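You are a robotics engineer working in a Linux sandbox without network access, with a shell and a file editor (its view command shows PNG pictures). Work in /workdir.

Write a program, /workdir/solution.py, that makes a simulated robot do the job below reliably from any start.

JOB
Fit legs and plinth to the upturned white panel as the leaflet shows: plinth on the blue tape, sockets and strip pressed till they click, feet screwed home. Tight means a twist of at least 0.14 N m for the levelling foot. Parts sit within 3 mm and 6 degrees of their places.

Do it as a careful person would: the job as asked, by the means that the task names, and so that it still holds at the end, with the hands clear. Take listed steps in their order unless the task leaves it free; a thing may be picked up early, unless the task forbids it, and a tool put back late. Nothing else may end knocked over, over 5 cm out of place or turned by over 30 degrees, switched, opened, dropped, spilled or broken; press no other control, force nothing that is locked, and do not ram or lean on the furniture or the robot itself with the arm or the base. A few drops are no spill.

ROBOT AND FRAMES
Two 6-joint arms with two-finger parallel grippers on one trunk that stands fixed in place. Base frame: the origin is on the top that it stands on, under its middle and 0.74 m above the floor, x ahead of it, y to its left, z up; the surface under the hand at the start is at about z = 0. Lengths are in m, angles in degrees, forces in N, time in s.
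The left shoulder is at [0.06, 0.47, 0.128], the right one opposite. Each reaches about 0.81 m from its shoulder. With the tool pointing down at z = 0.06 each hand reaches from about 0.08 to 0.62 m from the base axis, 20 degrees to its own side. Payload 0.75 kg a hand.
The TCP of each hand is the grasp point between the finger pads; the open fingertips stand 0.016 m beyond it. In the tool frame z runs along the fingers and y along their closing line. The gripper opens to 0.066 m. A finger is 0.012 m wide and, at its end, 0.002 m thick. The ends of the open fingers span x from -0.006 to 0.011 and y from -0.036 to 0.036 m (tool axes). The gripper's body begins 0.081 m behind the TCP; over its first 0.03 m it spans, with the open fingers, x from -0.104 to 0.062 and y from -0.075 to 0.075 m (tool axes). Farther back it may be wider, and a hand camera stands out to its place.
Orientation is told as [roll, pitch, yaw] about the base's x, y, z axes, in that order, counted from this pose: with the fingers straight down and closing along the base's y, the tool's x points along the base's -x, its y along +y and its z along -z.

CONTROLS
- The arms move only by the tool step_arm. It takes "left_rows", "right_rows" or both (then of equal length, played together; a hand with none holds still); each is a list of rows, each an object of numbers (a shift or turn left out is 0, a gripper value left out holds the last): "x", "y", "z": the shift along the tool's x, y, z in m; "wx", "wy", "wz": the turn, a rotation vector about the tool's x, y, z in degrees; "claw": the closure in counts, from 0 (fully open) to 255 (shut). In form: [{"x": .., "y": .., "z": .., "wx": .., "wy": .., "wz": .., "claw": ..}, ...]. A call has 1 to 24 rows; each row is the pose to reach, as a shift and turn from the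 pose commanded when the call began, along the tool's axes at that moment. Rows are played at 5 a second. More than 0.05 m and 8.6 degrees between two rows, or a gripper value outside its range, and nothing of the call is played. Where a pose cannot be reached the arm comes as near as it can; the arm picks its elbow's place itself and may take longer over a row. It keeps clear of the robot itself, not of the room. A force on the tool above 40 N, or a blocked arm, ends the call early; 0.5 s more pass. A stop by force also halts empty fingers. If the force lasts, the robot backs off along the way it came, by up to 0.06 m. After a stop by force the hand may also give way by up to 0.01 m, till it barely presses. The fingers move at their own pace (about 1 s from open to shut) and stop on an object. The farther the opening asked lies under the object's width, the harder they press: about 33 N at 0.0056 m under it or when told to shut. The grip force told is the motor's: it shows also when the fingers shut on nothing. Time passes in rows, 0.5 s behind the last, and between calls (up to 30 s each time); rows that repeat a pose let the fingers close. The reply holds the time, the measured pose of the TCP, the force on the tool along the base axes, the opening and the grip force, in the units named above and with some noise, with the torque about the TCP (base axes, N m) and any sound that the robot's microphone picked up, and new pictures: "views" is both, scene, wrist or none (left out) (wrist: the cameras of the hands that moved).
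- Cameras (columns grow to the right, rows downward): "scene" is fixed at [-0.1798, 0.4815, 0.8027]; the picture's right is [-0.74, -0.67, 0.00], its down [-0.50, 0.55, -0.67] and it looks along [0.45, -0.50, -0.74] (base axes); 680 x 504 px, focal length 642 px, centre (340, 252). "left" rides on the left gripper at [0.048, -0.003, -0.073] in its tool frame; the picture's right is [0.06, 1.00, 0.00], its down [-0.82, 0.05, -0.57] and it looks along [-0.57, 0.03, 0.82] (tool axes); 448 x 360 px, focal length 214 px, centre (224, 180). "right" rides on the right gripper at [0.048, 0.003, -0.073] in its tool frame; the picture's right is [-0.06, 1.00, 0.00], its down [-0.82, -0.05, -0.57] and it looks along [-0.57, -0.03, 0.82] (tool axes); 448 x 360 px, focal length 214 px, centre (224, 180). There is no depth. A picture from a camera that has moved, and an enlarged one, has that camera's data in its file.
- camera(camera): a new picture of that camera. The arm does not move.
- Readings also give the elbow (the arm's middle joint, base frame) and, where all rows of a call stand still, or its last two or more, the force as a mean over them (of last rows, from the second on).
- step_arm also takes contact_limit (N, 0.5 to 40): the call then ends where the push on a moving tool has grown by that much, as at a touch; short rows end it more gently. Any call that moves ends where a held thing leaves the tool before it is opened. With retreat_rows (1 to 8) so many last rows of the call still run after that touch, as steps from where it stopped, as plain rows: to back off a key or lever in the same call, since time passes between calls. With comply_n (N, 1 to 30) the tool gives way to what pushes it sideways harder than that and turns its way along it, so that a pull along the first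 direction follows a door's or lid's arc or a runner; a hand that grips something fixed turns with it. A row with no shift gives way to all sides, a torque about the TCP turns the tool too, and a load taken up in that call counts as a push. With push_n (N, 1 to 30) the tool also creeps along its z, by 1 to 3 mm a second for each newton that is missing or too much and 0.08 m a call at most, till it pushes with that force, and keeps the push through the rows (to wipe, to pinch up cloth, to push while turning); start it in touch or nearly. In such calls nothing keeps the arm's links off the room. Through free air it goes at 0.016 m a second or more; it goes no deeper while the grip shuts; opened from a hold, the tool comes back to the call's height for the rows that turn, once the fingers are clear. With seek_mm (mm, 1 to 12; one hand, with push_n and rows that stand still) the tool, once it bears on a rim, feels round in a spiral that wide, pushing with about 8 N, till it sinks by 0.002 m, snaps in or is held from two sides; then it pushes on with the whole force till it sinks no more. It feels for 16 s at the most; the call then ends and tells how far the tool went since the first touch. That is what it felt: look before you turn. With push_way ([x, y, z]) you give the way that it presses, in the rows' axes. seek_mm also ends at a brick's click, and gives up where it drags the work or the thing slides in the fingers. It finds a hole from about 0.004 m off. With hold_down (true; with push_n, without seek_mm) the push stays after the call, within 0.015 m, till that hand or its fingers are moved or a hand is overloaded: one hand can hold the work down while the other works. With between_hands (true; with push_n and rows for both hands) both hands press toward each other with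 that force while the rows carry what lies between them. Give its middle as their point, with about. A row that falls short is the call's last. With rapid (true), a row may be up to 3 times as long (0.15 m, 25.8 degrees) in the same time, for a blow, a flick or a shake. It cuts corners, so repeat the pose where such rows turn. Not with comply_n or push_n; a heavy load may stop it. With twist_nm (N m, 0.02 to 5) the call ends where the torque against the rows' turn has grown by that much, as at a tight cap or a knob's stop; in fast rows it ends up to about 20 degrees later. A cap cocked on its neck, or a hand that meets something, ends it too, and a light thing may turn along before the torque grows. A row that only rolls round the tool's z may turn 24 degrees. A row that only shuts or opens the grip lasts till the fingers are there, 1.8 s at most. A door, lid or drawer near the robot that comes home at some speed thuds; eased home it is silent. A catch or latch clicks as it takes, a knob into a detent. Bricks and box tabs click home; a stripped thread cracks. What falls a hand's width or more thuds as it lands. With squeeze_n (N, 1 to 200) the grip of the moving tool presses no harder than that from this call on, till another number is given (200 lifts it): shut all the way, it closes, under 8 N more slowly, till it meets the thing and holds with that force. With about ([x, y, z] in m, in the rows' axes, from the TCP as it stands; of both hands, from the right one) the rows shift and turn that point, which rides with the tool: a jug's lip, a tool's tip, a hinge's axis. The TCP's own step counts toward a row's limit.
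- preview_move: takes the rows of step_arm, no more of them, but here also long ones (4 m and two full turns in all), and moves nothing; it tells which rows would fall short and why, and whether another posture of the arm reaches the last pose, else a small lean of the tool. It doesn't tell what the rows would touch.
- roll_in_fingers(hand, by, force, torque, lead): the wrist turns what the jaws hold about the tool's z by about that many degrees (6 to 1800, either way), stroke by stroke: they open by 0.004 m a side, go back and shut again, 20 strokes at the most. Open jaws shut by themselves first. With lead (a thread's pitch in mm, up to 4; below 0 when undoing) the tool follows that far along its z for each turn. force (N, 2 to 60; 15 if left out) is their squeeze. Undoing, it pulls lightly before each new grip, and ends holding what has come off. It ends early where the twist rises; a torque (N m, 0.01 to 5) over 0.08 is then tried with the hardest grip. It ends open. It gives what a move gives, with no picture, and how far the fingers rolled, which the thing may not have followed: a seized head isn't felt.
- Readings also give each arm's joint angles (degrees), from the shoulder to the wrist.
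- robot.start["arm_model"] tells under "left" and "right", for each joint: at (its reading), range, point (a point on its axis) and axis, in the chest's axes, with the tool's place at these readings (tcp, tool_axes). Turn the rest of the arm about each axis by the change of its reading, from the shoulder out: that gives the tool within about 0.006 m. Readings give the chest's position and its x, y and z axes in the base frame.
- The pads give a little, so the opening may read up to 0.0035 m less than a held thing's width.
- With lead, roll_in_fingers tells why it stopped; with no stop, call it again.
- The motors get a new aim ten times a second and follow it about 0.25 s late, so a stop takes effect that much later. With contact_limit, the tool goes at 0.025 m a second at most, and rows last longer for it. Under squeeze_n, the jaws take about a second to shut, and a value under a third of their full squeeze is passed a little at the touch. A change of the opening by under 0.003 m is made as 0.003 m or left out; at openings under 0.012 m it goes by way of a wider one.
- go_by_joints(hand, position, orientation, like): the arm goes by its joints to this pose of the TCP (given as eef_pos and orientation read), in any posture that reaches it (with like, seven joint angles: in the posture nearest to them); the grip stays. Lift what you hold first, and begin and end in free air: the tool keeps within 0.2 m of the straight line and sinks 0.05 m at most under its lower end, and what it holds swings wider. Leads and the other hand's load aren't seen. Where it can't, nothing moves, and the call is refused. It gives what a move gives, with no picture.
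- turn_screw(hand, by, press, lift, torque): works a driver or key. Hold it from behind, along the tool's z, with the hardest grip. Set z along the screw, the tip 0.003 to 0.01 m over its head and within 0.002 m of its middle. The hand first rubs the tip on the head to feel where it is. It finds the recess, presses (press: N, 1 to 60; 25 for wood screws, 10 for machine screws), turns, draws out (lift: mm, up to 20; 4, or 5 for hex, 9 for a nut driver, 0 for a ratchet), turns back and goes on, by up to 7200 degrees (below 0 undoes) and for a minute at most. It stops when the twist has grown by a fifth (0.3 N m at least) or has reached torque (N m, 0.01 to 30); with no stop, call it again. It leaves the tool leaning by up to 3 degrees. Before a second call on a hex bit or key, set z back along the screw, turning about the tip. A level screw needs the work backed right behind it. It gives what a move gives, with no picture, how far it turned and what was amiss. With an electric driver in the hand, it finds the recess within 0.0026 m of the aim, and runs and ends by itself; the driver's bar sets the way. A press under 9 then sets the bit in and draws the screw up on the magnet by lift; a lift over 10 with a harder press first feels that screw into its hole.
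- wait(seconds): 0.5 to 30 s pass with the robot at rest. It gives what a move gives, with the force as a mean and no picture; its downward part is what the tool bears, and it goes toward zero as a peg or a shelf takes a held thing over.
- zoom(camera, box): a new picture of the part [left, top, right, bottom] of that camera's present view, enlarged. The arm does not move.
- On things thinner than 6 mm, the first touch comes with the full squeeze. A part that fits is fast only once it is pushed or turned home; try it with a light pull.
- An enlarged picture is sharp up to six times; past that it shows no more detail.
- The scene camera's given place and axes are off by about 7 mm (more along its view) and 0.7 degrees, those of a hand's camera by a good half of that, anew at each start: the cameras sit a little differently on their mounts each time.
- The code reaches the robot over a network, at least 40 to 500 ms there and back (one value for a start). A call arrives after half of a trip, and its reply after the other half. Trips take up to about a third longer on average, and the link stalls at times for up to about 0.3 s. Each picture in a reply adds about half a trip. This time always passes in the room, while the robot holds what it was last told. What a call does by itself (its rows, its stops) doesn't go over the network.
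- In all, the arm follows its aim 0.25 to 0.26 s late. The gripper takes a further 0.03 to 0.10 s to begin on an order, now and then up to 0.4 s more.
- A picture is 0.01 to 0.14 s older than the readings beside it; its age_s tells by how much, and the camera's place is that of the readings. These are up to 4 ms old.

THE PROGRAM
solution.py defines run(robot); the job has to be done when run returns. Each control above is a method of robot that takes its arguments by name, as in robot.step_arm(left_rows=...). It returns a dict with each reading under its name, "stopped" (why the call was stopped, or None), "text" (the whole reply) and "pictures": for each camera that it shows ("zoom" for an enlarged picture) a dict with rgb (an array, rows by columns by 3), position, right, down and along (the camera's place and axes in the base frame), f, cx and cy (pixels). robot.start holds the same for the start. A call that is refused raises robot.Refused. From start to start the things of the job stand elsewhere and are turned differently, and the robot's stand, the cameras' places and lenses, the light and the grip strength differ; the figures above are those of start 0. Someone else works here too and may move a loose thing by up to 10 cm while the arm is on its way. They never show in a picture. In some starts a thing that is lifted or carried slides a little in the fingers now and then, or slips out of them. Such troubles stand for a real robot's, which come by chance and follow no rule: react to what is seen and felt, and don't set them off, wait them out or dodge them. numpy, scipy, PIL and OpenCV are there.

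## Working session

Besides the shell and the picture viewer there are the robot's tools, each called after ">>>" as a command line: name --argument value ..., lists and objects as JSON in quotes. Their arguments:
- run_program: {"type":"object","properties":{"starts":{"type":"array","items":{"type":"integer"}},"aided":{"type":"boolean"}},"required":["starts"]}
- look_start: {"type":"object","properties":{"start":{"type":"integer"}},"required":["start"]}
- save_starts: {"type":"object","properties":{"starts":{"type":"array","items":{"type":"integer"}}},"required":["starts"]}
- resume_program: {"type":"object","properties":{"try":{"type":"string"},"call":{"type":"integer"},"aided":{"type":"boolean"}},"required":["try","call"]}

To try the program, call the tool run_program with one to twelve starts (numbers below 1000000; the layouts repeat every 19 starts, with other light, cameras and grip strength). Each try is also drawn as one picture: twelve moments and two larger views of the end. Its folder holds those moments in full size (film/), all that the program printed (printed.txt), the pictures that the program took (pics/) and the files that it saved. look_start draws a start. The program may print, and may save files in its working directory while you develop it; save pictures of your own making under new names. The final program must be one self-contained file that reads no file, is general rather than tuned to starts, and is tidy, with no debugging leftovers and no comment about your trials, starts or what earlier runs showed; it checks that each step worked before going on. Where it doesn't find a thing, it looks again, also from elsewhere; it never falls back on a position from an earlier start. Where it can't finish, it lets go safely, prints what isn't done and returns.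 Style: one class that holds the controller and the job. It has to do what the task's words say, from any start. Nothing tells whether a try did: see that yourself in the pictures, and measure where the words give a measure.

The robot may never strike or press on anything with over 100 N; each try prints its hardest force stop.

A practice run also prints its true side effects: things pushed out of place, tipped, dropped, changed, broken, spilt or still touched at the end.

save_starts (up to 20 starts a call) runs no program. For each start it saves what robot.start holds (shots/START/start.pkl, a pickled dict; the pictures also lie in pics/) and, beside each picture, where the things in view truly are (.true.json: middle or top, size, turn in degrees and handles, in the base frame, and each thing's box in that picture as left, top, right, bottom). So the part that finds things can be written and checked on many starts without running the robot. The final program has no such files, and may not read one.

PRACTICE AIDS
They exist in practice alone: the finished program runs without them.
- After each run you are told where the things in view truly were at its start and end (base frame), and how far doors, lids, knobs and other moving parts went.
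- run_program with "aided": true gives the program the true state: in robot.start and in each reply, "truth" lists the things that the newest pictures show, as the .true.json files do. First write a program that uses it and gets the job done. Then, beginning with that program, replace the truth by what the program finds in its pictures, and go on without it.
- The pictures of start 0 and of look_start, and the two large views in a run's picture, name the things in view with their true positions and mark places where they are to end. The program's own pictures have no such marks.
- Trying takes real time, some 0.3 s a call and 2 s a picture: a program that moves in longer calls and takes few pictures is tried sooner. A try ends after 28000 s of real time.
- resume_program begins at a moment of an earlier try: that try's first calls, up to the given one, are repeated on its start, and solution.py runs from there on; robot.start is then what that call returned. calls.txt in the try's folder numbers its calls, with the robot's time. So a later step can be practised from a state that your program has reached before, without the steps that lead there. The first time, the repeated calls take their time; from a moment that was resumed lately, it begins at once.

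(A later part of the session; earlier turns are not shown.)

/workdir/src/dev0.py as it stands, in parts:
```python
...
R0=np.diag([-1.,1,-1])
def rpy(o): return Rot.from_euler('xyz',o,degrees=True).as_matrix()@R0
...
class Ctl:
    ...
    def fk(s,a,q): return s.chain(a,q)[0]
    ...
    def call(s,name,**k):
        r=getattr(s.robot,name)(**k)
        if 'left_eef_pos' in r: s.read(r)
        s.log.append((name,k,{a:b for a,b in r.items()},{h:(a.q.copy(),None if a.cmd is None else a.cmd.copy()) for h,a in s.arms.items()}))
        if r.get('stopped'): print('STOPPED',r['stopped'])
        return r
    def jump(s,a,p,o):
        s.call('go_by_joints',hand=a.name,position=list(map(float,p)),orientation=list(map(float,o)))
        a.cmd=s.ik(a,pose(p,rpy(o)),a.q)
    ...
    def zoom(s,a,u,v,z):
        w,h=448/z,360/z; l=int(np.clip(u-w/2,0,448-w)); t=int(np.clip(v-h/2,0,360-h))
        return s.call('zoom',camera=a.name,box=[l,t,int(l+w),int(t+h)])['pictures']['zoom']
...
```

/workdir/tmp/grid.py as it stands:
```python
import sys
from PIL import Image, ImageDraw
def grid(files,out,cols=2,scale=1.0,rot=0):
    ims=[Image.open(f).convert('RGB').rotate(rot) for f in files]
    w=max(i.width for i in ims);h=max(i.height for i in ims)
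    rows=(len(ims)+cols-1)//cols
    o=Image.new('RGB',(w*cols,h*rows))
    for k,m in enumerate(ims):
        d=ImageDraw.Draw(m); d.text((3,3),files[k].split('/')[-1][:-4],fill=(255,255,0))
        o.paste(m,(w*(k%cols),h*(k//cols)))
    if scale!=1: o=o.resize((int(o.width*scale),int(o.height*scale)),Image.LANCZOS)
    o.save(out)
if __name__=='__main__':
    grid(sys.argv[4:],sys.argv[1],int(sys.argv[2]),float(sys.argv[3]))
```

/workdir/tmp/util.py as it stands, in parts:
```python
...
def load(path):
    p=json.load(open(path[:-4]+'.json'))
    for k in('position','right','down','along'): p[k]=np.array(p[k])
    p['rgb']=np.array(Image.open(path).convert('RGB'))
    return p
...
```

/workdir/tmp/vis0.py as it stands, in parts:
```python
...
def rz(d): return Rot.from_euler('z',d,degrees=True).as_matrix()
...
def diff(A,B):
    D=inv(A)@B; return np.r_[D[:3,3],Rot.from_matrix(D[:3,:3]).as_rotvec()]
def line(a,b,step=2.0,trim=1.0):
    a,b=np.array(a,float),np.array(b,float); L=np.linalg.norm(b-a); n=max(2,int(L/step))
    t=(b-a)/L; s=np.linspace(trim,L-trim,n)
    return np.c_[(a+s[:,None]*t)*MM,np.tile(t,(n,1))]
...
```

```bash
cd /workdir; head -38 runs/007_start2/printed.txt | cut -c1-220; python3 tmp/grid.py tmp/a.png 5 0.7 $(ls runs/007_start2/pics/*_right.png | sed -n 2,6p) $(ls runs/007_start2/pics/*_zoom.png)
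```

```text
right [ 0.33 -0.05  0.12] err [-0.1  1.1 -0.5] [ 0.4  0.2 -0.1] sag [ 0.06  1.64 -0.09  0.    0.44  0.  ] band [0.17 0.83 0.75 0.2  0.52 0.3 ] [ 0.  -0.5  1.5]
right [ 0.33 -0.05  0.12] err [-0.3  0.2 -5.4] [0.2 0.3 0.1] sag [0.05 1.89 0.11 0.   0.18 0.  ] band [0.17 0.96 0.65 0.2  0.39 0.3 ] [4.9 6.8 0.7]
right [ 0.33 -0.05  0.12] err [ 0.9 -0.5  2.7] [-0.2 -0.1 -0.2] sag [ 0.05  1.75  0.04  0.02  0.27 -0.2 ] band [0.17 0.89 0.62 0.21 0.35 0.2 ] [ 0.6 -1.3 -4.6]
right [ 0.29 -0.08  0.1 ] err [ 1.6  0.1 -0.1] [-0.2 -0.2  0.3] sag [-0.03  1.75  0.05  0.02  0.09 -0.09] band [0.21 0.89 0.61 0.21 0.26 0.14] [4.2 7.6 0.4]
right [ 0.29 -0.08  0.1 ] err [-1.4 -1.  -0.5] [ 0.1 -0.1  0.1] sag [ 0.06  1.75  0.05 -0.07 -0.03  0.09] band [0.16 0.89 0.61 0.25 0.32 0.23] [ 1.1  1.7 -2.5]
right [ 0.29 -0.08  0.1 ] err [-0.4 -0.9  1.7] [-0.1  0.3  0. ] sag [-0.03  1.61  0.07  0.12  0.13 -0.06] band [0.12 0.96 0.62 0.15 0.24 0.16] [-4.2 -6.2 -1.9]
right [ 0.33 -0.03  0.1 ] err [ 0.8 -0.5  3.3] [-0.4 -0.2  0.1] sag [-0.11  1.32  0.18  0.15  0.04 -0.07] band [0.08 1.1  0.67 0.17 0.29 0.15] [-5.3 -9.2 -1.5]
right [ 0.33 -0.03  0.1 ] err [1.8 0.2 0.7] [ 0.2 -0.1  0. ] sag [-0.16  1.52 -0.25  0.15  0.34 -0.07] band [0.11 1.   0.45 0.17 0.14 0.15] [-4.8 -8.3 -1.8]
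right [ 0.33 -0.03  0.1 ] err [-0.2 -1.5 -3.7] [ 0.5  0.3 -0. ] sag [-0.2   1.69 -0.11  0.14  0.38 -0.11] band [0.13 1.08 0.38 0.17 0.16 0.17] [6.4 9.6 0.5]
right [ 0.33 -0.03  0.08] err [-0.1 -0.1  3.1] [-0.2 -0.1 -0. ] sag [-0.2   1.49 -0.11  0.14  0.45 -0.12] band [0.13 1.18 0.39 0.17 0.2  0.17] [2.7 1.5 2.7]
right [ 0.33 -0.03  0.07] err [-0.4 -0.7 -0.6] [-0.2 -0.1 -0. ] sag [-0.2   1.3   0.29  0.14  0.1  -0.12] band [0.13 1.28 0.18 0.17 0.06 0.17] [1.4 1.5 2.1]
right [ 0.33  -0.03   0.065] err [-0.6 -0.9 -3.4] [ 0.5  0.3 -0. ] sag [-0.2   1.53  0.28  0.14  0.23 -0.12] band [0.13 1.16 0.18 0.17 0.12 0.17] [-3.4 -6.2 -0.3]
right [ 0.33 -0.03  0.06] err [-0.8  1.   1.2] [0.1 0.  0.1] sag [-0.2   1.59  0.04  0.14  0.47 -0.12] band [0.13 1.19 0.3  0.17 0.24 0.17] [ 2.7  4.8 -1.6]
right [ 0.331 -0.03   0.06 ] err [-1.3  1.8  0. ] [-0.2 -0.2 -0.3] sag [-0.05  1.59  0.06  0.1   0.29 -0.14] band [0.2  1.19 0.28 0.19 0.15 0.16] [ 1.2  3.1 -0.9]
right [ 0.331 -0.03   0.06 ] err [ 1.1  0.3 -0.1] [-0.3 -0.2  0.1] sag [-0.1   1.59  0.06  0.09  0.02 -0.14] band [0.18 1.19 0.28 0.19 0.29 0.16] [2.6 4.4 1.8]
right [ 0.33  -0.029  0.06 ] err [-0.9 -0.2 -0.2] [-0.1  0.2  0.1] sag [-0.1   1.52  0.21  0.09 -0.04 -0.12] band [0.18 1.22 0.36 0.19 0.32 0.16] [-2.5 -4.7  0.2]
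right [ 0.33  -0.029  0.06 ] err [-1.6 -0.7 -1.6] [0.4 0.3 0.1] sag [-0.1   1.61  0.23  0.12  0.14 -0.12] band [0.18 1.18 0.37 0.21 0.23 0.16] [-1.1 -3.2  0.8]
right [ 0.329 -0.03   0.06 ] err [ 0.5 -0.1  0.2] [ 0.  -0.3  0. ] sag [-0.08  1.56  0.3  -0.03  0.03 -0.05] band [0.2  1.15 0.33 0.13 0.17 0.19] [ 5.5  8.8 -0.2]
right [ 0.329 -0.03   0.06 ] err [-0.4  0.4  0.7] [-0.1 -0.1  0.1] sag [-0.08  1.49  0.34 -0.06 -0.02  0.06] band [0.2  1.18 0.35 0.14 0.2  0.24] [-3.1 -5.1  0.8]
right [ 0.33  -0.031  0.06 ] err [-0.6  0.1 -1.3] [0.1 0.4 0.1] sag [-0.11  1.49  0.24 -0.06 -0.02  0.05] band [0.18 1.18 0.4  0.14 0.2  0.24] [2.3 2.7 1.5]
right [ 0.33  -0.031  0.06 ] err [-1.6 -0.8  0.1] [ 0.2  0.1 -0.2] sag [-0.11  1.39  0.4  -0.07  0.04  0.05] band [0.18 1.13 0.32 0.13 0.23 0.24] [ 5.7  9.5 -0.4]
right [ 0.3305 -0.0295  0.06  ] err [-1.4 -0.8  0. ] [0.2 0.1 0.1] sag [-0.05  1.31  0.55 -0.07  0.11  0.16] band [0.21 1.18 0.4  0.13 0.2  0.18] [-5.3 -7.3 -0.8]
right [ 0.3305 -0.0295  0.06  ] err [-0.6  0.7 -0.8] [0.3 0.1 0.1] sag [ 0.02  1.51  0.28 -0.07  0.36  0.31] band [0.25 1.07 0.26 0.13 0.32 0.25] [-4.6 -7.4 -1.1]
right [ 0.33 -0.03  0.06] err [0.6 0.8 0. ] [-0.5 -0.1 -0.4] sag [-0.02  1.42  0.43  0.04  0.01 -0.01] band [0.22 1.03 0.18 0.08 0.15 0.09] [ 7.2  9.2 -0.2]
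right [ 0.33 -0.03  0.06] err [-0.8  0.   0.6] [0.  0.  0.1] sag [0.02 1.35 0.49 0.04 0.02 0.1 ] band [0.2  1.07 0.22 0.08 0.14 0.06] [-5.7 -8.7 -0.5]
right [0.3  0.   0.07] err [-0.5 -0.3 -1.1] [ 0.3  0.1 -0.3] sag [ 0.05  1.46  0.42  0.04  0.17 -0.05] band [0.18 1.01 0.18 0.08 0.06 0.13] [-4.5 -9.8 -1.2]
0 0.0659 0.1
64 0.0489 0.1
128 0.033 0.0
192 0.016 0.0
255 0.0 25.4
right [ 0.33  -0.05   0.045] err [1.3 1.4 1.3] [-0.1  0.   0. ] sag [ 0.02  1.6   0.02  0.04  0.38 -0.09] band [0.17 1.08 0.37 0.08 0.17 0.11] [ 5.4  8.1 -1.7]
right [ 0.33 -0.05  0.04] err [ 0.5 -0.2  0.7] [-0.3 -0.2 -0. ] sag [-0.02  1.43  0.23  0.04  0.12 -0.13] band [0.18 1.16 0.27 0.07 0.06 0.12] [1.2 1.5 2.7]
0 [-0.07  0.38 -0.15 -0.06  0.39 -0.06] [ 0.3298 -0.0502  0.0373] [0.0, -0.2, 0.0] [1.28, 1.13, 2.57] [-0.14, 0.17, 0.03]
1 [-0.06  0.46 -0.21 -0.06  0.36 -0.04] [ 0.3298 -0.0499  0.0338] [0.0, -0.2, 0.0] [0.91, 0.89, 2.31] [-0.14, 0.17, 0.02]
2 [-0.04  0.27 -0.42 -0.06  0.76 -0.03] [ 0.3297 -0.0498  0.0335] [0.0, -0.2, 0.0] [1.46, 1.05, 12.7] [-0.22, 0.32, 0.0]
3 [-0.06 -0.12 -0.34 -0.03  0.85 -0.05] [ 0.3297 -0.0499  0.0335] [0.2, -0.3, 0.0] [1.6, 0.92, 15.49] [-0.25, 0.33, 0.03]
4 [-0.04 -0.44 -0.38 -0.07  1.07 -0.03] [ 0.3297 -0.0499  0.0335] [0.3, -0.4, 0.0] [0.4, -1.0, 18.01] [-0.27, 0.37, -0.02]
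```

View /workdir/tmp/a.png

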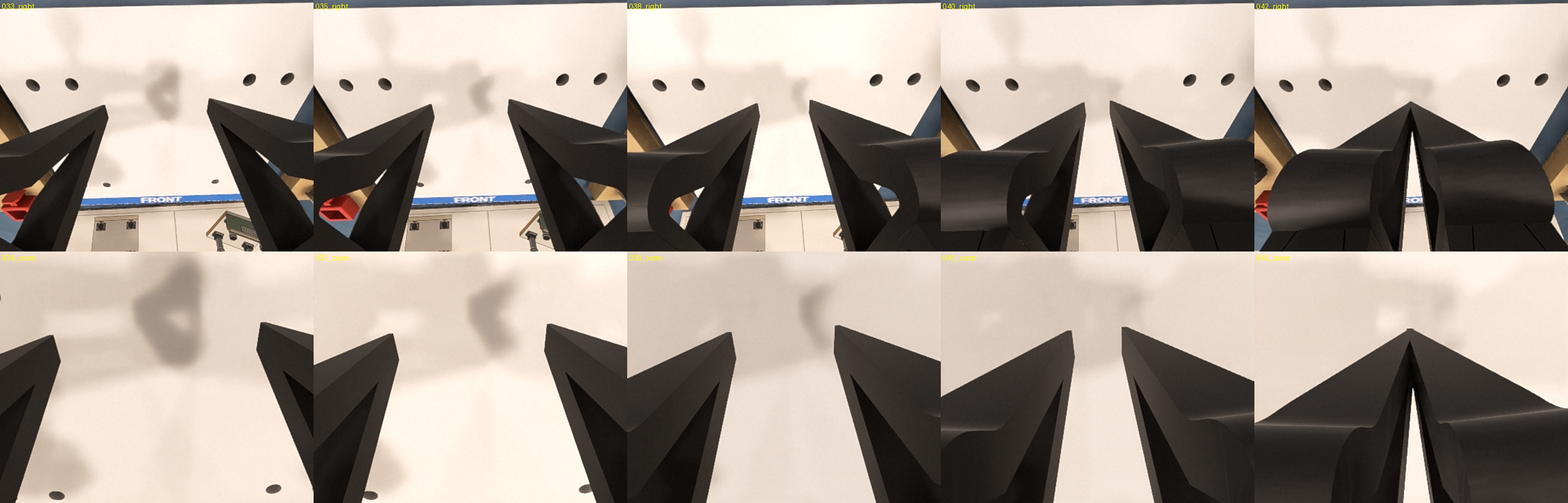

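```bash
cd /workdir; python3 - <<'E'
import pickle,numpy as np
import matplotlib
E
python3 - <<'E'
import pickle,numpy as np
np.set_printoptions(precision=2,suppress=True,linewidth=200,formatter={'float':lambda x:'%6.2f'%x})
log=pickle.load(open('/workdir/runs/007_start2/log.pkl','rb'))
prev=None
for n,k,r,st in log:
    if n=='zoom': continue
    q,c=st['right']
    if c is None: continue
    if prev is not None: print('%5.1f'%r.get('time',0),'dq',np.degrees(q-prev[0]),'e',np.degrees(q-c), 'dcmd',np.degrees(c-prev[1])[[0,1,2,4]])
    prev=(q,c)
    if r.get('time',0)>36: break
E
```

```text
  5.1 dq [ -0.11  -0.14   1.18   0.19  -1.15   0.06] e [  0.21   2.89  -0.51  -0.05   0.53  -0.21] dcmd [ -0.43  -2.17   0.76  -0.66]
  5.9 dq [ -0.11  -0.66  -0.46  -0.12   0.56  -0.39] e [ -0.01   2.61   0.64   0.23  -0.07  -0.03] dcmd [  0.11  -0.38  -1.61   1.16]
  6.9 dq [  2.20  -8.33  17.99  -0.10  -9.71   2.71] e [ -0.25   2.63  -0.55   0.15   0.32  -0.21] dcmd [  2.44  -8.35  19.18 -10.10]
  7.7 dq [  0.29  -0.24   0.45  -0.07   0.09   0.11] e [ -0.09   2.26   0.48  -0.34  -0.38   0.35] dcmd [  0.12   0.13  -0.58   0.79]
  8.4 dq [ -0.30   0.01  -0.45   0.46   0.47  -0.53] e [  0.07   0.63   0.69   0.00  -0.08   0.08] dcmd [ -0.46   1.65  -0.66   0.18]
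  9.6 dq [ -0.97  12.82 -21.51  -0.28   8.18  -0.78] e [ -0.04   0.18   0.87   0.32  -0.27   0.08] dcmd [ -0.87  13.27 -21.69   8.36]
 10.4 dq [  0.03   0.81  -0.90  -0.23   0.66  -0.03] e [ -0.27   0.56   0.13   0.12   0.25  -0.11] dcmd [  0.27   0.42  -0.17   0.14]
 11.3 dq [  0.02  -0.06   0.95   0.19  -0.43  -0.01] e [ -0.33   2.80  -0.47  -0.03   0.55  -0.29] dcmd [  0.08  -2.30   1.56  -0.72]
 12.1 dq [  0.06   0.16   2.28   0.03  -3.24   0.06] e [ -0.33   0.27  -0.50  -0.01   0.66  -0.29] dcmd [  0.06   2.69   2.31  -3.36]
 12.8 dq [ -0.01   0.50   1.79   0.00  -2.30  -0.01] e [ -0.34  -0.02   0.18   0.12   0.07  -0.31] dcmd [  0.00   0.78   1.12  -1.70]
 13.6 dq [  0.02   0.97  -0.18  -0.03   0.02   0.02] e [ -0.32   0.41   0.45   0.23   0.38  -0.28] dcmd [  0.00   0.54  -0.45  -0.29]
 14.4 dq [  0.15  -0.03   0.12  -0.05  -0.60   0.26] e [ -0.14   2.78  -0.30   0.14   0.75   0.03] dcmd [ -0.04  -2.40   0.87  -0.97]
 15.2 dq [  0.00  -0.00   0.24  -0.01  -0.60  -0.39] e [  0.18   1.93  -0.22  -0.09   0.42   0.03] dcmd [ -0.31   0.85   0.16  -0.27]
 16.0 dq [ -0.33  -0.06   0.13   0.05  -0.15   0.05] e [  0.07   0.95   0.34  -0.10  -0.31  -0.13] dcmd [ -0.23   0.92  -0.43   0.57]
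 16.8 dq [  0.22   0.04  -0.06   0.24   0.39   0.16] e [ -0.29   0.28   0.59   0.13  -0.37  -0.27] dcmd [  0.58   0.71  -0.31   0.46]
 17.6 dq [  0.10   0.27  -0.20  -0.18   0.41   0.15] e [ -0.19   0.45   0.60   0.34  -0.06   0.07] dcmd [  0.01   0.10  -0.22   0.10]
 18.3 dq [ -0.01  -0.54   0.61  -0.31  -0.72  -0.03] e [  0.12   2.70  -0.01   0.07   0.18   0.15] dcmd [ -0.33  -2.79   1.23  -0.96]
 19.1 dq [  0.03  -0.02  -0.06   0.23   0.10   0.07] e [  0.19   0.29   0.70  -0.20  -0.23   0.32] dcmd [ -0.04   2.38  -0.77   0.51]
 19.9 dq [ -0.28   0.29  -0.12   0.33   0.26  -0.36] e [  0.07   0.55  -0.19   0.10   0.00   0.28] dcmd [ -0.15   0.03   0.77   0.02]
 20.7 dq [  0.16  -0.41   0.45  -0.32  -0.11  -0.06] e [ -0.11   2.51   0.11   0.06   0.29   0.01] dcmd [  0.35  -2.37   0.16  -0.40]
 21.5 dq [  0.02   0.36  -0.62   0.00   0.26   0.32] e [  0.17   0.12   0.97  -0.05  -0.07   0.01] dcmd [ -0.26   2.75  -1.48   0.62]
 22.3 dq [  0.03   0.48  -0.69  -0.05   0.30   0.04] e [  0.28   0.47   0.50  -0.21   0.73   0.58] dcmd [ -0.08   0.12  -0.22  -0.50]
 23.1 dq [ -0.19  -0.63   0.97   0.26  -1.12  -0.75] e [  0.19   2.44   0.28  -0.01   0.10   0.03] dcmd [ -0.09  -2.60   1.19  -0.49]
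 23.9 dq [  0.16   0.02  -0.16  -0.19   0.61   0.70] e [ -0.17   0.27   0.72   0.12  -0.12   0.08] dcmd [  0.52   2.19  -0.60   0.82]
 24.9 dq [  4.46   2.40  -5.91  -0.05   3.82   4.07] e [ -0.13   0.47   0.58   0.07   0.13  -0.20] dcmd [  4.42   2.20  -5.78   3.57]
 26.1 dq [  0.07   0.07  -0.18   0.00   0.11   0.07] e [ -0.06   0.54   0.40   0.07   0.24  -0.13] dcmd [  0.00   0.00   0.00   0.00]
 27.7 dq [  0.02   0.07  -0.19   0.00   0.11   0.02] e [ -0.04   0.61   0.21   0.07   0.36  -0.11] dcmd [  0.00   0.00   0.00   0.00]
 29.2 dq [  0.01   0.02   0.02   0.00  -0.04   0.01] e [ -0.02   0.64   0.23   0.07   0.32  -0.10] dcmd [  0.00   0.00   0.00   0.00]
 30.8 dq [  0.01   0.00   0.05   0.00  -0.06   0.01] e [ -0.01   0.64   0.28   0.07   0.26  -0.09] dcmd [  0.00   0.00   0.00   0.00]
 32.3 dq [  0.02  -0.00   0.08   0.00  -0.08   0.02] e [  0.01   0.64   0.37   0.07   0.18  -0.07] dcmd [  0.00   0.00   0.00   0.00]
 33.6 dq [ -5.93  -4.77  12.87   0.11  -8.50  -5.66] e [  0.18   2.70  -0.42   0.03   0.59   0.01] dcmd [ -6.10  -6.83  13.65  -8.90]
 34.4 dq [  0.00  -0.15   1.40  -0.06  -1.52   0.02] e [ -0.21   0.25  -0.01   0.11   0.12  -0.26] dcmd [  0.39   2.30   0.99  -1.06]
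 35.6 dq [  0.13   0.34   0.09  -0.17  -0.18   0.19] e [ -0.07   0.38  -0.15  -0.06   0.39  -0.06] dcmd [ -0.00   0.21   0.23  -0.45]
 36.8 dq [  0.02   0.31   0.17  -0.00  -0.48   0.02] e [ -0.06   0.46  -0.21  -0.06   0.36  -0.04] dcmd [ -0.00   0.22   0.23  -0.44]Traceback (most recent call last):
  File "<stdin>", line 2, in <module>
ModuleNotFoundError: No module named 'matplotlib'
```

```bash
cd /workdir; cat > src/exp.py <<'E'
def run(robot):
    s=Ctl(robot); L,R=s.arms['left'],s.arms['right']
    s.jump(L,[0.28,0.15,0.2],[0,0,0]); s.jump(R,[0.38,-0.12,0.2],[0,0,0])
    base={a.name:a.cmd.copy() for a in (L,R)}
    def both(d,n=1):
        k={}
        for a in (L,R):
            q=base[a.name]+np.radians(d); e=diff(s.fk(a,a.cmd),s.fk(a,q)); a.cmd=q
            k[a.name+'_rows']=[dict(zip(['x','y','z','wx','wy','wz'],map(float,np.r_[e[:3],np.degrees(e[3:])])))]*n
        s.call('step_arm',**k)
    both(np.zeros(6),3)
    for j,st in ((1,0.3),(2,0.15)):
        d=np.zeros(6)
        for sg in [1]*9+[-1]*18+[1]*9:
            d[j]+=sg*st; d[0 if j==1 else 5]+=sg*0.1; d[4 if j==1 else 3]+=sg*0.1; both(d)
    rng=np.random.default_rng(0)
    for i in range(24):
        d=rng.uniform(-1,1,6)*[1,2.5,1.5,1,1,1]; both(d); both(d)
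    pickle.dump([(n,k,{a:b for a,b in r.items() if a!='truth'},st) for n,k,r,st in s.log],open('log.pkl','wb'))
E
cat tmp/vis0.py src/dev0.py src/exp.py > solution.py
```

```text
(no output)
```

>>> run_program --starts '[5]' --aided true

```text
start 5: the program ran to its end; ended at 106 s after 123 calls; force stops 0; side effects: none; picture: runs/008_start5/film.png
truly, at the start (base frame, m): slim unit floor panel middle [0.321, -0.032, 0.009], turned -92.0 degrees; square leg middle [0.315, 0.172, 0.06], turned -90.0 degrees; square leg middle [0.319, -0.232, 0.06], turned -89.0 degrees; square leg middle [0.315, 0.256, 0.06], turned -90.0 degrees; square leg middle [0.32, -0.316, 0.06], turned -89.0 degrees; red plinth collar middle [0.462, -0.229, 0.031], turned -89.0 degrees; red plinth collar middle [0.464, -0.313, 0.031], turned -89.0 degrees; notched green plinth middle [0.357, -0.405, 0.066], turned 1.0 degrees; vent grille middle [0.46, 0.214, 0.045], turned -90.0 degrees; leg socket middle [0.245, 0.172, 0.031], turned -90.0 degrees; levelling foot middle [0.385, 0.172, 0.021], turned -90.0 degrees; leg socket middle [0.249, -0.233, 0.031], turned -89.0 degrees; levelling foot middle [0.389, -0.23, 0.021], turned -89.0 degrees; leg socket middle [0.245, 0.256, 0.031], turned -90.0 degrees; levelling foot middle [0.385, 0.256, 0.021], turned -90.0 degrees; leg socket middle [0.177, -0.268, 0.018], turned -49.0 degrees
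truly, at the end (base frame, m): slim unit floor panel middle [0.321, -0.032, 0.009], turned -92.0 degrees; square leg middle [0.315, 0.172, 0.06], turned -90.0 degrees; square leg middle [0.319, -0.232, 0.06], turned -89.0 degrees; square leg middle [0.315, 0.256, 0.06], turned -90.0 degrees; square leg middle [0.32, -0.316, 0.06], turned -89.0 degrees; red plinth collar middle [0.462, -0.229, 0.031], turned -89.0 degrees; red plinth collar middle [0.464, -0.313, 0.031], turned -89.0 degrees; notched green plinth middle [0.357, -0.405, 0.066], turned 1.0 degrees; vent grille middle [0.46, 0.214, 0.045], turned -90.0 degrees; leg socket middle [0.245, 0.172, 0.031], turned -90.0 degrees; levelling foot middle [0.385, 0.172, 0.021], turned -90.0 degrees; leg socket middle [0.249, -0.233, 0.031], turned -89.0 degrees; levelling foot middle [0.389, -0.23, 0.021], turned -89.0 degrees; leg socket middle [0.245, 0.256, 0.031], turned -90.0 degrees; levelling foot middle [0.385, 0.256, 0.021], turned -90.0 degrees; leg socket middle [0.177, -0.268, 0.018], turned -49.0 degrees
```

```bash
cd /workdir; cat > tmp/plot.py <<'E'
import numpy as np,cv2
def plots(panels,out,cols=3,w=460,h=300):
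    ims=[]
    for title,series in panels:
        im=np.full((h,w,3),255,np.uint8); X=np.concatenate([s[0] for s in series]);Y=np.concatenate([s[1] for s in series])
        x0,x1,y0,y1=X.min(),X.max()+1e-9,Y.min(),Y.max()+1e-9
        f=lambda x,y:(int(45+(x-x0)/(x1-x0)*(w-55)),int(h-25-(y-y0)/(y1-y0)*(h-45)))
        for t in np.linspace(0,1,5):
            y=y0+t*(y1-y0); x=x0+t*(x1-x0)
            cv2.line(im,f(x0,y),f(x1,y),(225,225,225)); cv2.putText(im,'%.2f'%y,(0,f(x0,y)[1]),0,0.38,(0,0,0)); cv2.putText(im,'%.2f'%x,(f(x,y0)[0]-15,h-8),0,0.38,(0,0,0))
        for k,s in enumerate(series):
            c=[(200,0,0),(0,0,220),(0,150,0),(0,150,200),(150,0,150)][k%5]; P=[f(x,y) for x,y in zip(s[0],s[1])]
            for p in P: cv2.circle(im,p,2,c,-1)
            if len(s)<3:
                for a,b in zip(P,P[1:]): cv2.line(im,a,b,c)
        cv2.putText(im,title,(50,13),0,0.45,(0,0,0)); ims.append(im)
    while len(ims)%cols: ims.append(np.full((h,w,3),255,np.uint8))
    cv2.imwrite(out,np.vstack([np.hstack(ims[i:i+cols]) for i in range(0,len(ims),cols)]))
E
python3 - <<'E'
import pickle,numpy as np,sys
sys.path.insert(0,'/workdir/tmp'); from plot import *
log=pickle.load(open('/workdir/runs/008_start5/log.pkl','rb'))[2:]
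J=[0,1,3,4,5,6]; P=[];P2=[]
D={h:(np.array([np.array(r[h+'_joint angles'])[J] for n,k,r,st in log]),np.array([np.degrees(st[h][1]) for n,k,r,st in log])) for h in('left','right')}
for j in range(6):
    sl=slice(0,37) if j in(0,1,4) else slice(36,73)
    P.append((f'j{j+1} q vs cmd',[(c[sl,j]-c[0,j],q[sl,j]-c[0,j]) for q,c in D.values()]))
for j in range(6):
    S=[]
    for q,c in D.values():
        i=np.arange(73,len(q),2); S.append((q[i,j]-q[i-1,j],q[i,j]-c[i,j],0))
    for q,c in D.values():
        i=np.arange(73,len(q),2); S.append((q[i+1,j]-q[i-1,j],q[i+1,j]-c[i,j],0))
    P.append((f'j{j+1} e vs dq',S))
plots(P,'/workdir/tmp/a.png')
E
```

```text
(no output)
```

View /workdir/tmp/a.png

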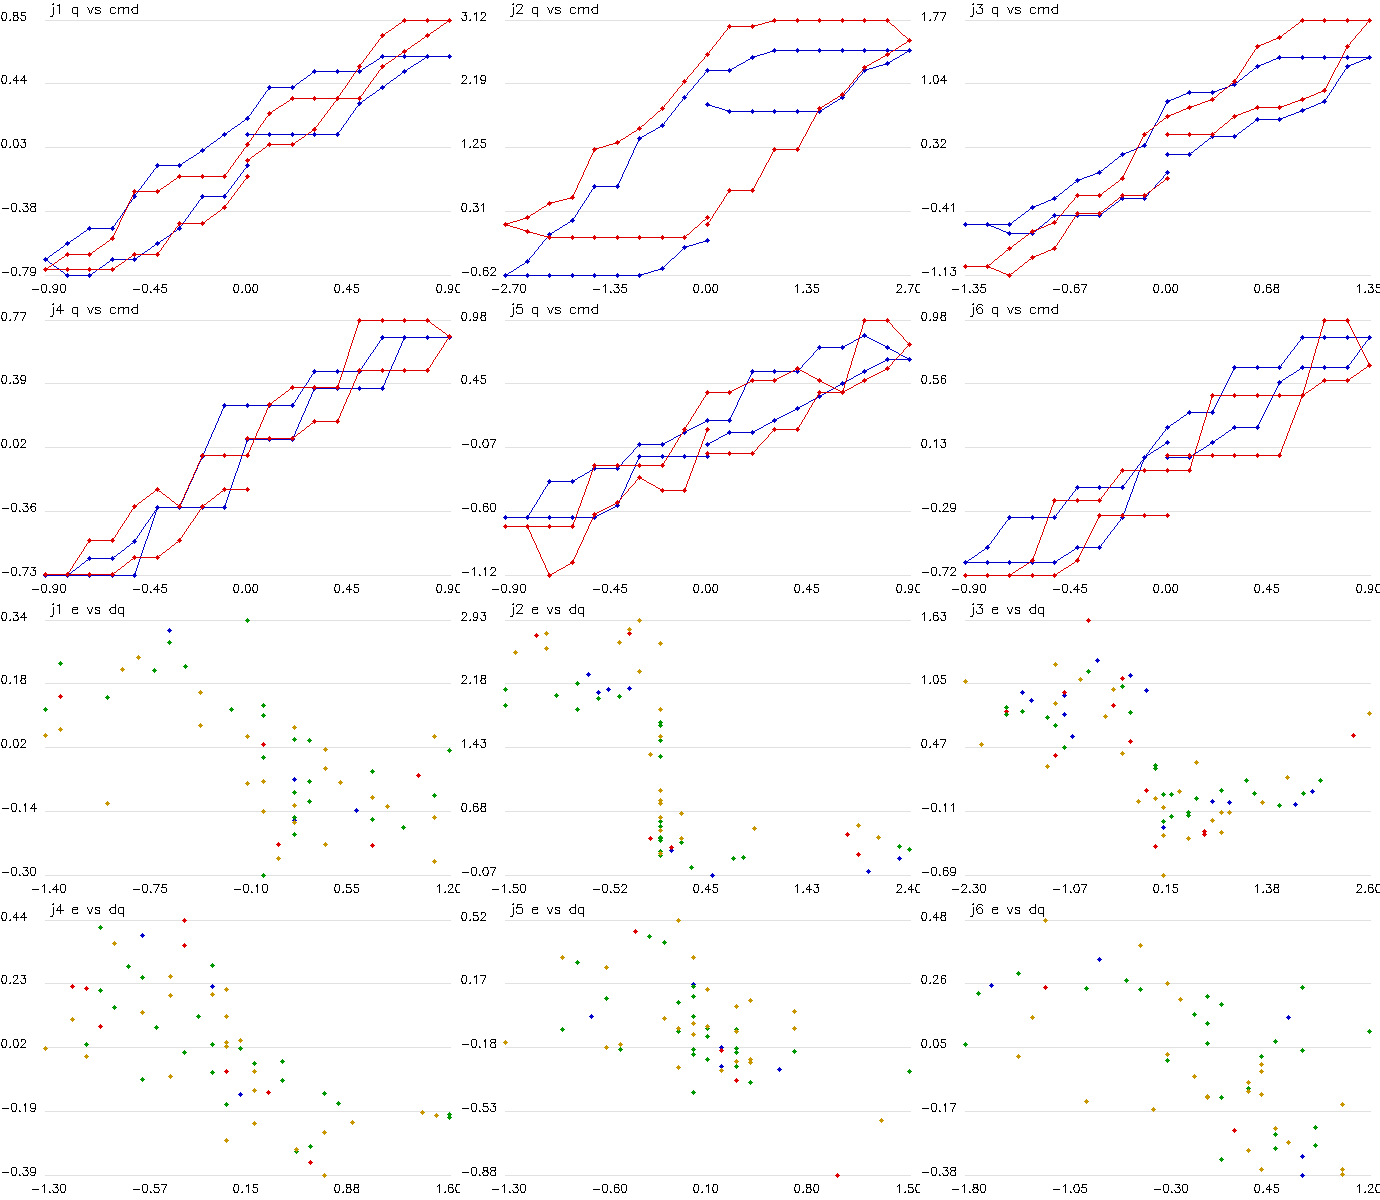

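```bash
cd /workdir; cat > src/exp.py <<'E'
def run(robot):
    s=Ctl(robot); L,R=s.arms['left'],s.arms['right']
    s.jump(L,[0.3,0.3,0.22],[0,0,0]); s.jump(R,[0.38,-0.22,0.22],[0,0,0])
    def shot(a,X,yaw,tilt,back,z,side=0):
        Rm=rz(yaw)@rpy([0,-tilt,0]); cam=np.array([0.048,0,-0.073]); d=Rot.from_euler('y',-17,degrees=True).apply([0,0,1.])
        p=np.array(X)-Rm@(cam+d*back); o=Rot.from_matrix(Rm@R0).as_euler('xyz',degrees=True)
        print(p.round(3),o.round(0))
        try:
            s.jump(a,np.r_[p[:2],max(p[2],0.17)],o); s.jump(a,p,o)
        except Exception as e: print(e); return
        s.zoom(a,224+side,112,z)
        s.jump(a,np.r_[p[:2],max(p[2],0.17)],o)
    shot(R,[0.434,-0.345,0.08],-90,-10,0.17,3.5)
    shot(R,[0.434,-0.345,0.06],-90,45,0.17,2.5)
    shot(R,[0.434,-0.345,0.06],-50,25,0.19,2.5)
    shot(R,[0.446,-0.18,0.035],0,-15,0.17,3)
    shot(R,[0.446,-0.18,0.035],0,30,0.2,3)
    shot(R,[0.446,-0.18,0.035],-90,45,0.17,3)
    shot(R,[0.344,-0.355,0.07],-90,20,0.25,1)
    shot(L,[0.205,0.40,0.03],0,50,0.17,5)
    shot(L,[0.444,0.222,0.05],0,-15,0.17,4)
    shot(L,[0.444,0.222,0.045],90,45,0.18,3)
    shot(L,[0.444,0.274,0.045],0,20,0.22,1.8)
    shot(L,[0.3,0.229,0.097],0,-15,0.15,5)
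    pickle.dump(s.log,open('log.pkl','wb'))
E
cat tmp/vis0.py src/dev0.py src/exp.py > solution.py
```

```text
(no output)
```

>>> run_program --starts '[2]' --aided true

```text
start 2: the program ran to its end; ended at 35 s after 41 calls; force stops 0; side effects: none; picture: runs/009_start2/film.png
truly, at the start (base frame, m): slim unit floor panel middle [0.358, 0.01, 0.009], turned 90.0 degrees; square leg middle [0.3, 0.229, 0.06], turned -89.0 degrees; square leg middle [0.307, -0.181, 0.06], turned -89.0 degrees; square leg middle [0.298, 0.313, 0.06], turned -89.0 degrees; square leg middle [0.308, -0.265, 0.06], turned -89.0 degrees; red plinth collar middle [0.451, -0.18, 0.031], turned -89.0 degrees; red plinth collar middle [0.452, -0.264, 0.031], turned -89.0 degrees; notched green plinth middle [0.344, -0.355, 0.066], turned 1.0 degrees; vent grille middle [0.444, 0.274, 0.045], turned -89.0 degrees; leg socket middle [0.23, 0.227, 0.031], turned -89.0 degrees; levelling foot middle [0.37, 0.23, 0.021], turned -89.0 degrees; leg socket middle [0.237, -0.182, 0.031], turned -89.0 degrees; levelling foot middle [0.377, -0.181, 0.021], turned -89.0 degrees; leg socket middle [0.228, 0.311, 0.031], turned -89.0 degrees; levelling foot middle [0.368, 0.314, 0.021], turned -89.0 degrees; leg socket middle [0.238, -0.266, 0.031], turned -89.0 degrees
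truly, at the end (base frame, m): slim unit floor panel middle [0.358, 0.01, 0.009], turned 90.0 degrees; square leg middle [0.3, 0.229, 0.06], turned -89.0 degrees; square leg middle [0.307, -0.181, 0.06], turned -89.0 degrees; square leg middle [0.298, 0.313, 0.06], turned -89.0 degrees; square leg middle [0.308, -0.265, 0.06], turned -89.0 degrees; red plinth collar middle [0.451, -0.18, 0.031], turned -89.0 degrees; red plinth collar middle [0.452, -0.264, 0.031], turned -89.0 degrees; notched green plinth middle [0.344, -0.355, 0.066], turned 1.0 degrees; vent grille middle [0.444, 0.274, 0.045], turned -89.0 degrees; leg socket middle [0.23, 0.227, 0.031], turned -89.0 degrees; levelling foot middle [0.37, 0.23, 0.021], turned -89.0 degrees; leg socket middle [0.237, -0.182, 0.031], turned -89.0 degrees; levelling foot middle [0.377, -0.181, 0.021], turned -89.0 degrees; leg socket middle [0.228, 0.311, 0.031], turned -89.0 degrees; levelling foot middle [0.368, 0.314, 0.021], turned -89.0 degrees; leg socket middle [0.238, -0.266, 0.031], turned -89.0 degrees
[ 0.434 -0.359  0.169] [  0.  10. -90.]
[ 0.434 -0.28   0.122] [ -0. -45. -90.]
[ 0.4   -0.305  0.155] [ -0. -25. -50.]
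[ 0.468 -0.18   0.122] [ 0. 15.  0.]
[ 0.378 -0.18   0.132] [  0. -30.   0.]
[ 0.446 -0.115  0.097] [ -0. -45. -90.]
it found no way there; nothing moved
[ 0.344 -0.275  0.217] [  0. -20. -90.]
[0.135 0.4   0.086] [  0. -50.   0.]
it found no way there; nothing moved
[0.466 0.222 0.137] [ 0. 15.  0.]
[0.444 0.149 0.112] [  0. -45.  90.]
it found no way there; nothing moved
[0.382 0.274 0.169] [  0. -20.   0.]
[0.322 0.229 0.164] [ 0. 15.  0.]
```

```bash
cd /workdir; python3 tmp/grid.py tmp/a.png 3 1.15 $(ls runs/009_start2/pics/*_zoom.png)
```

```text
(no output)
```

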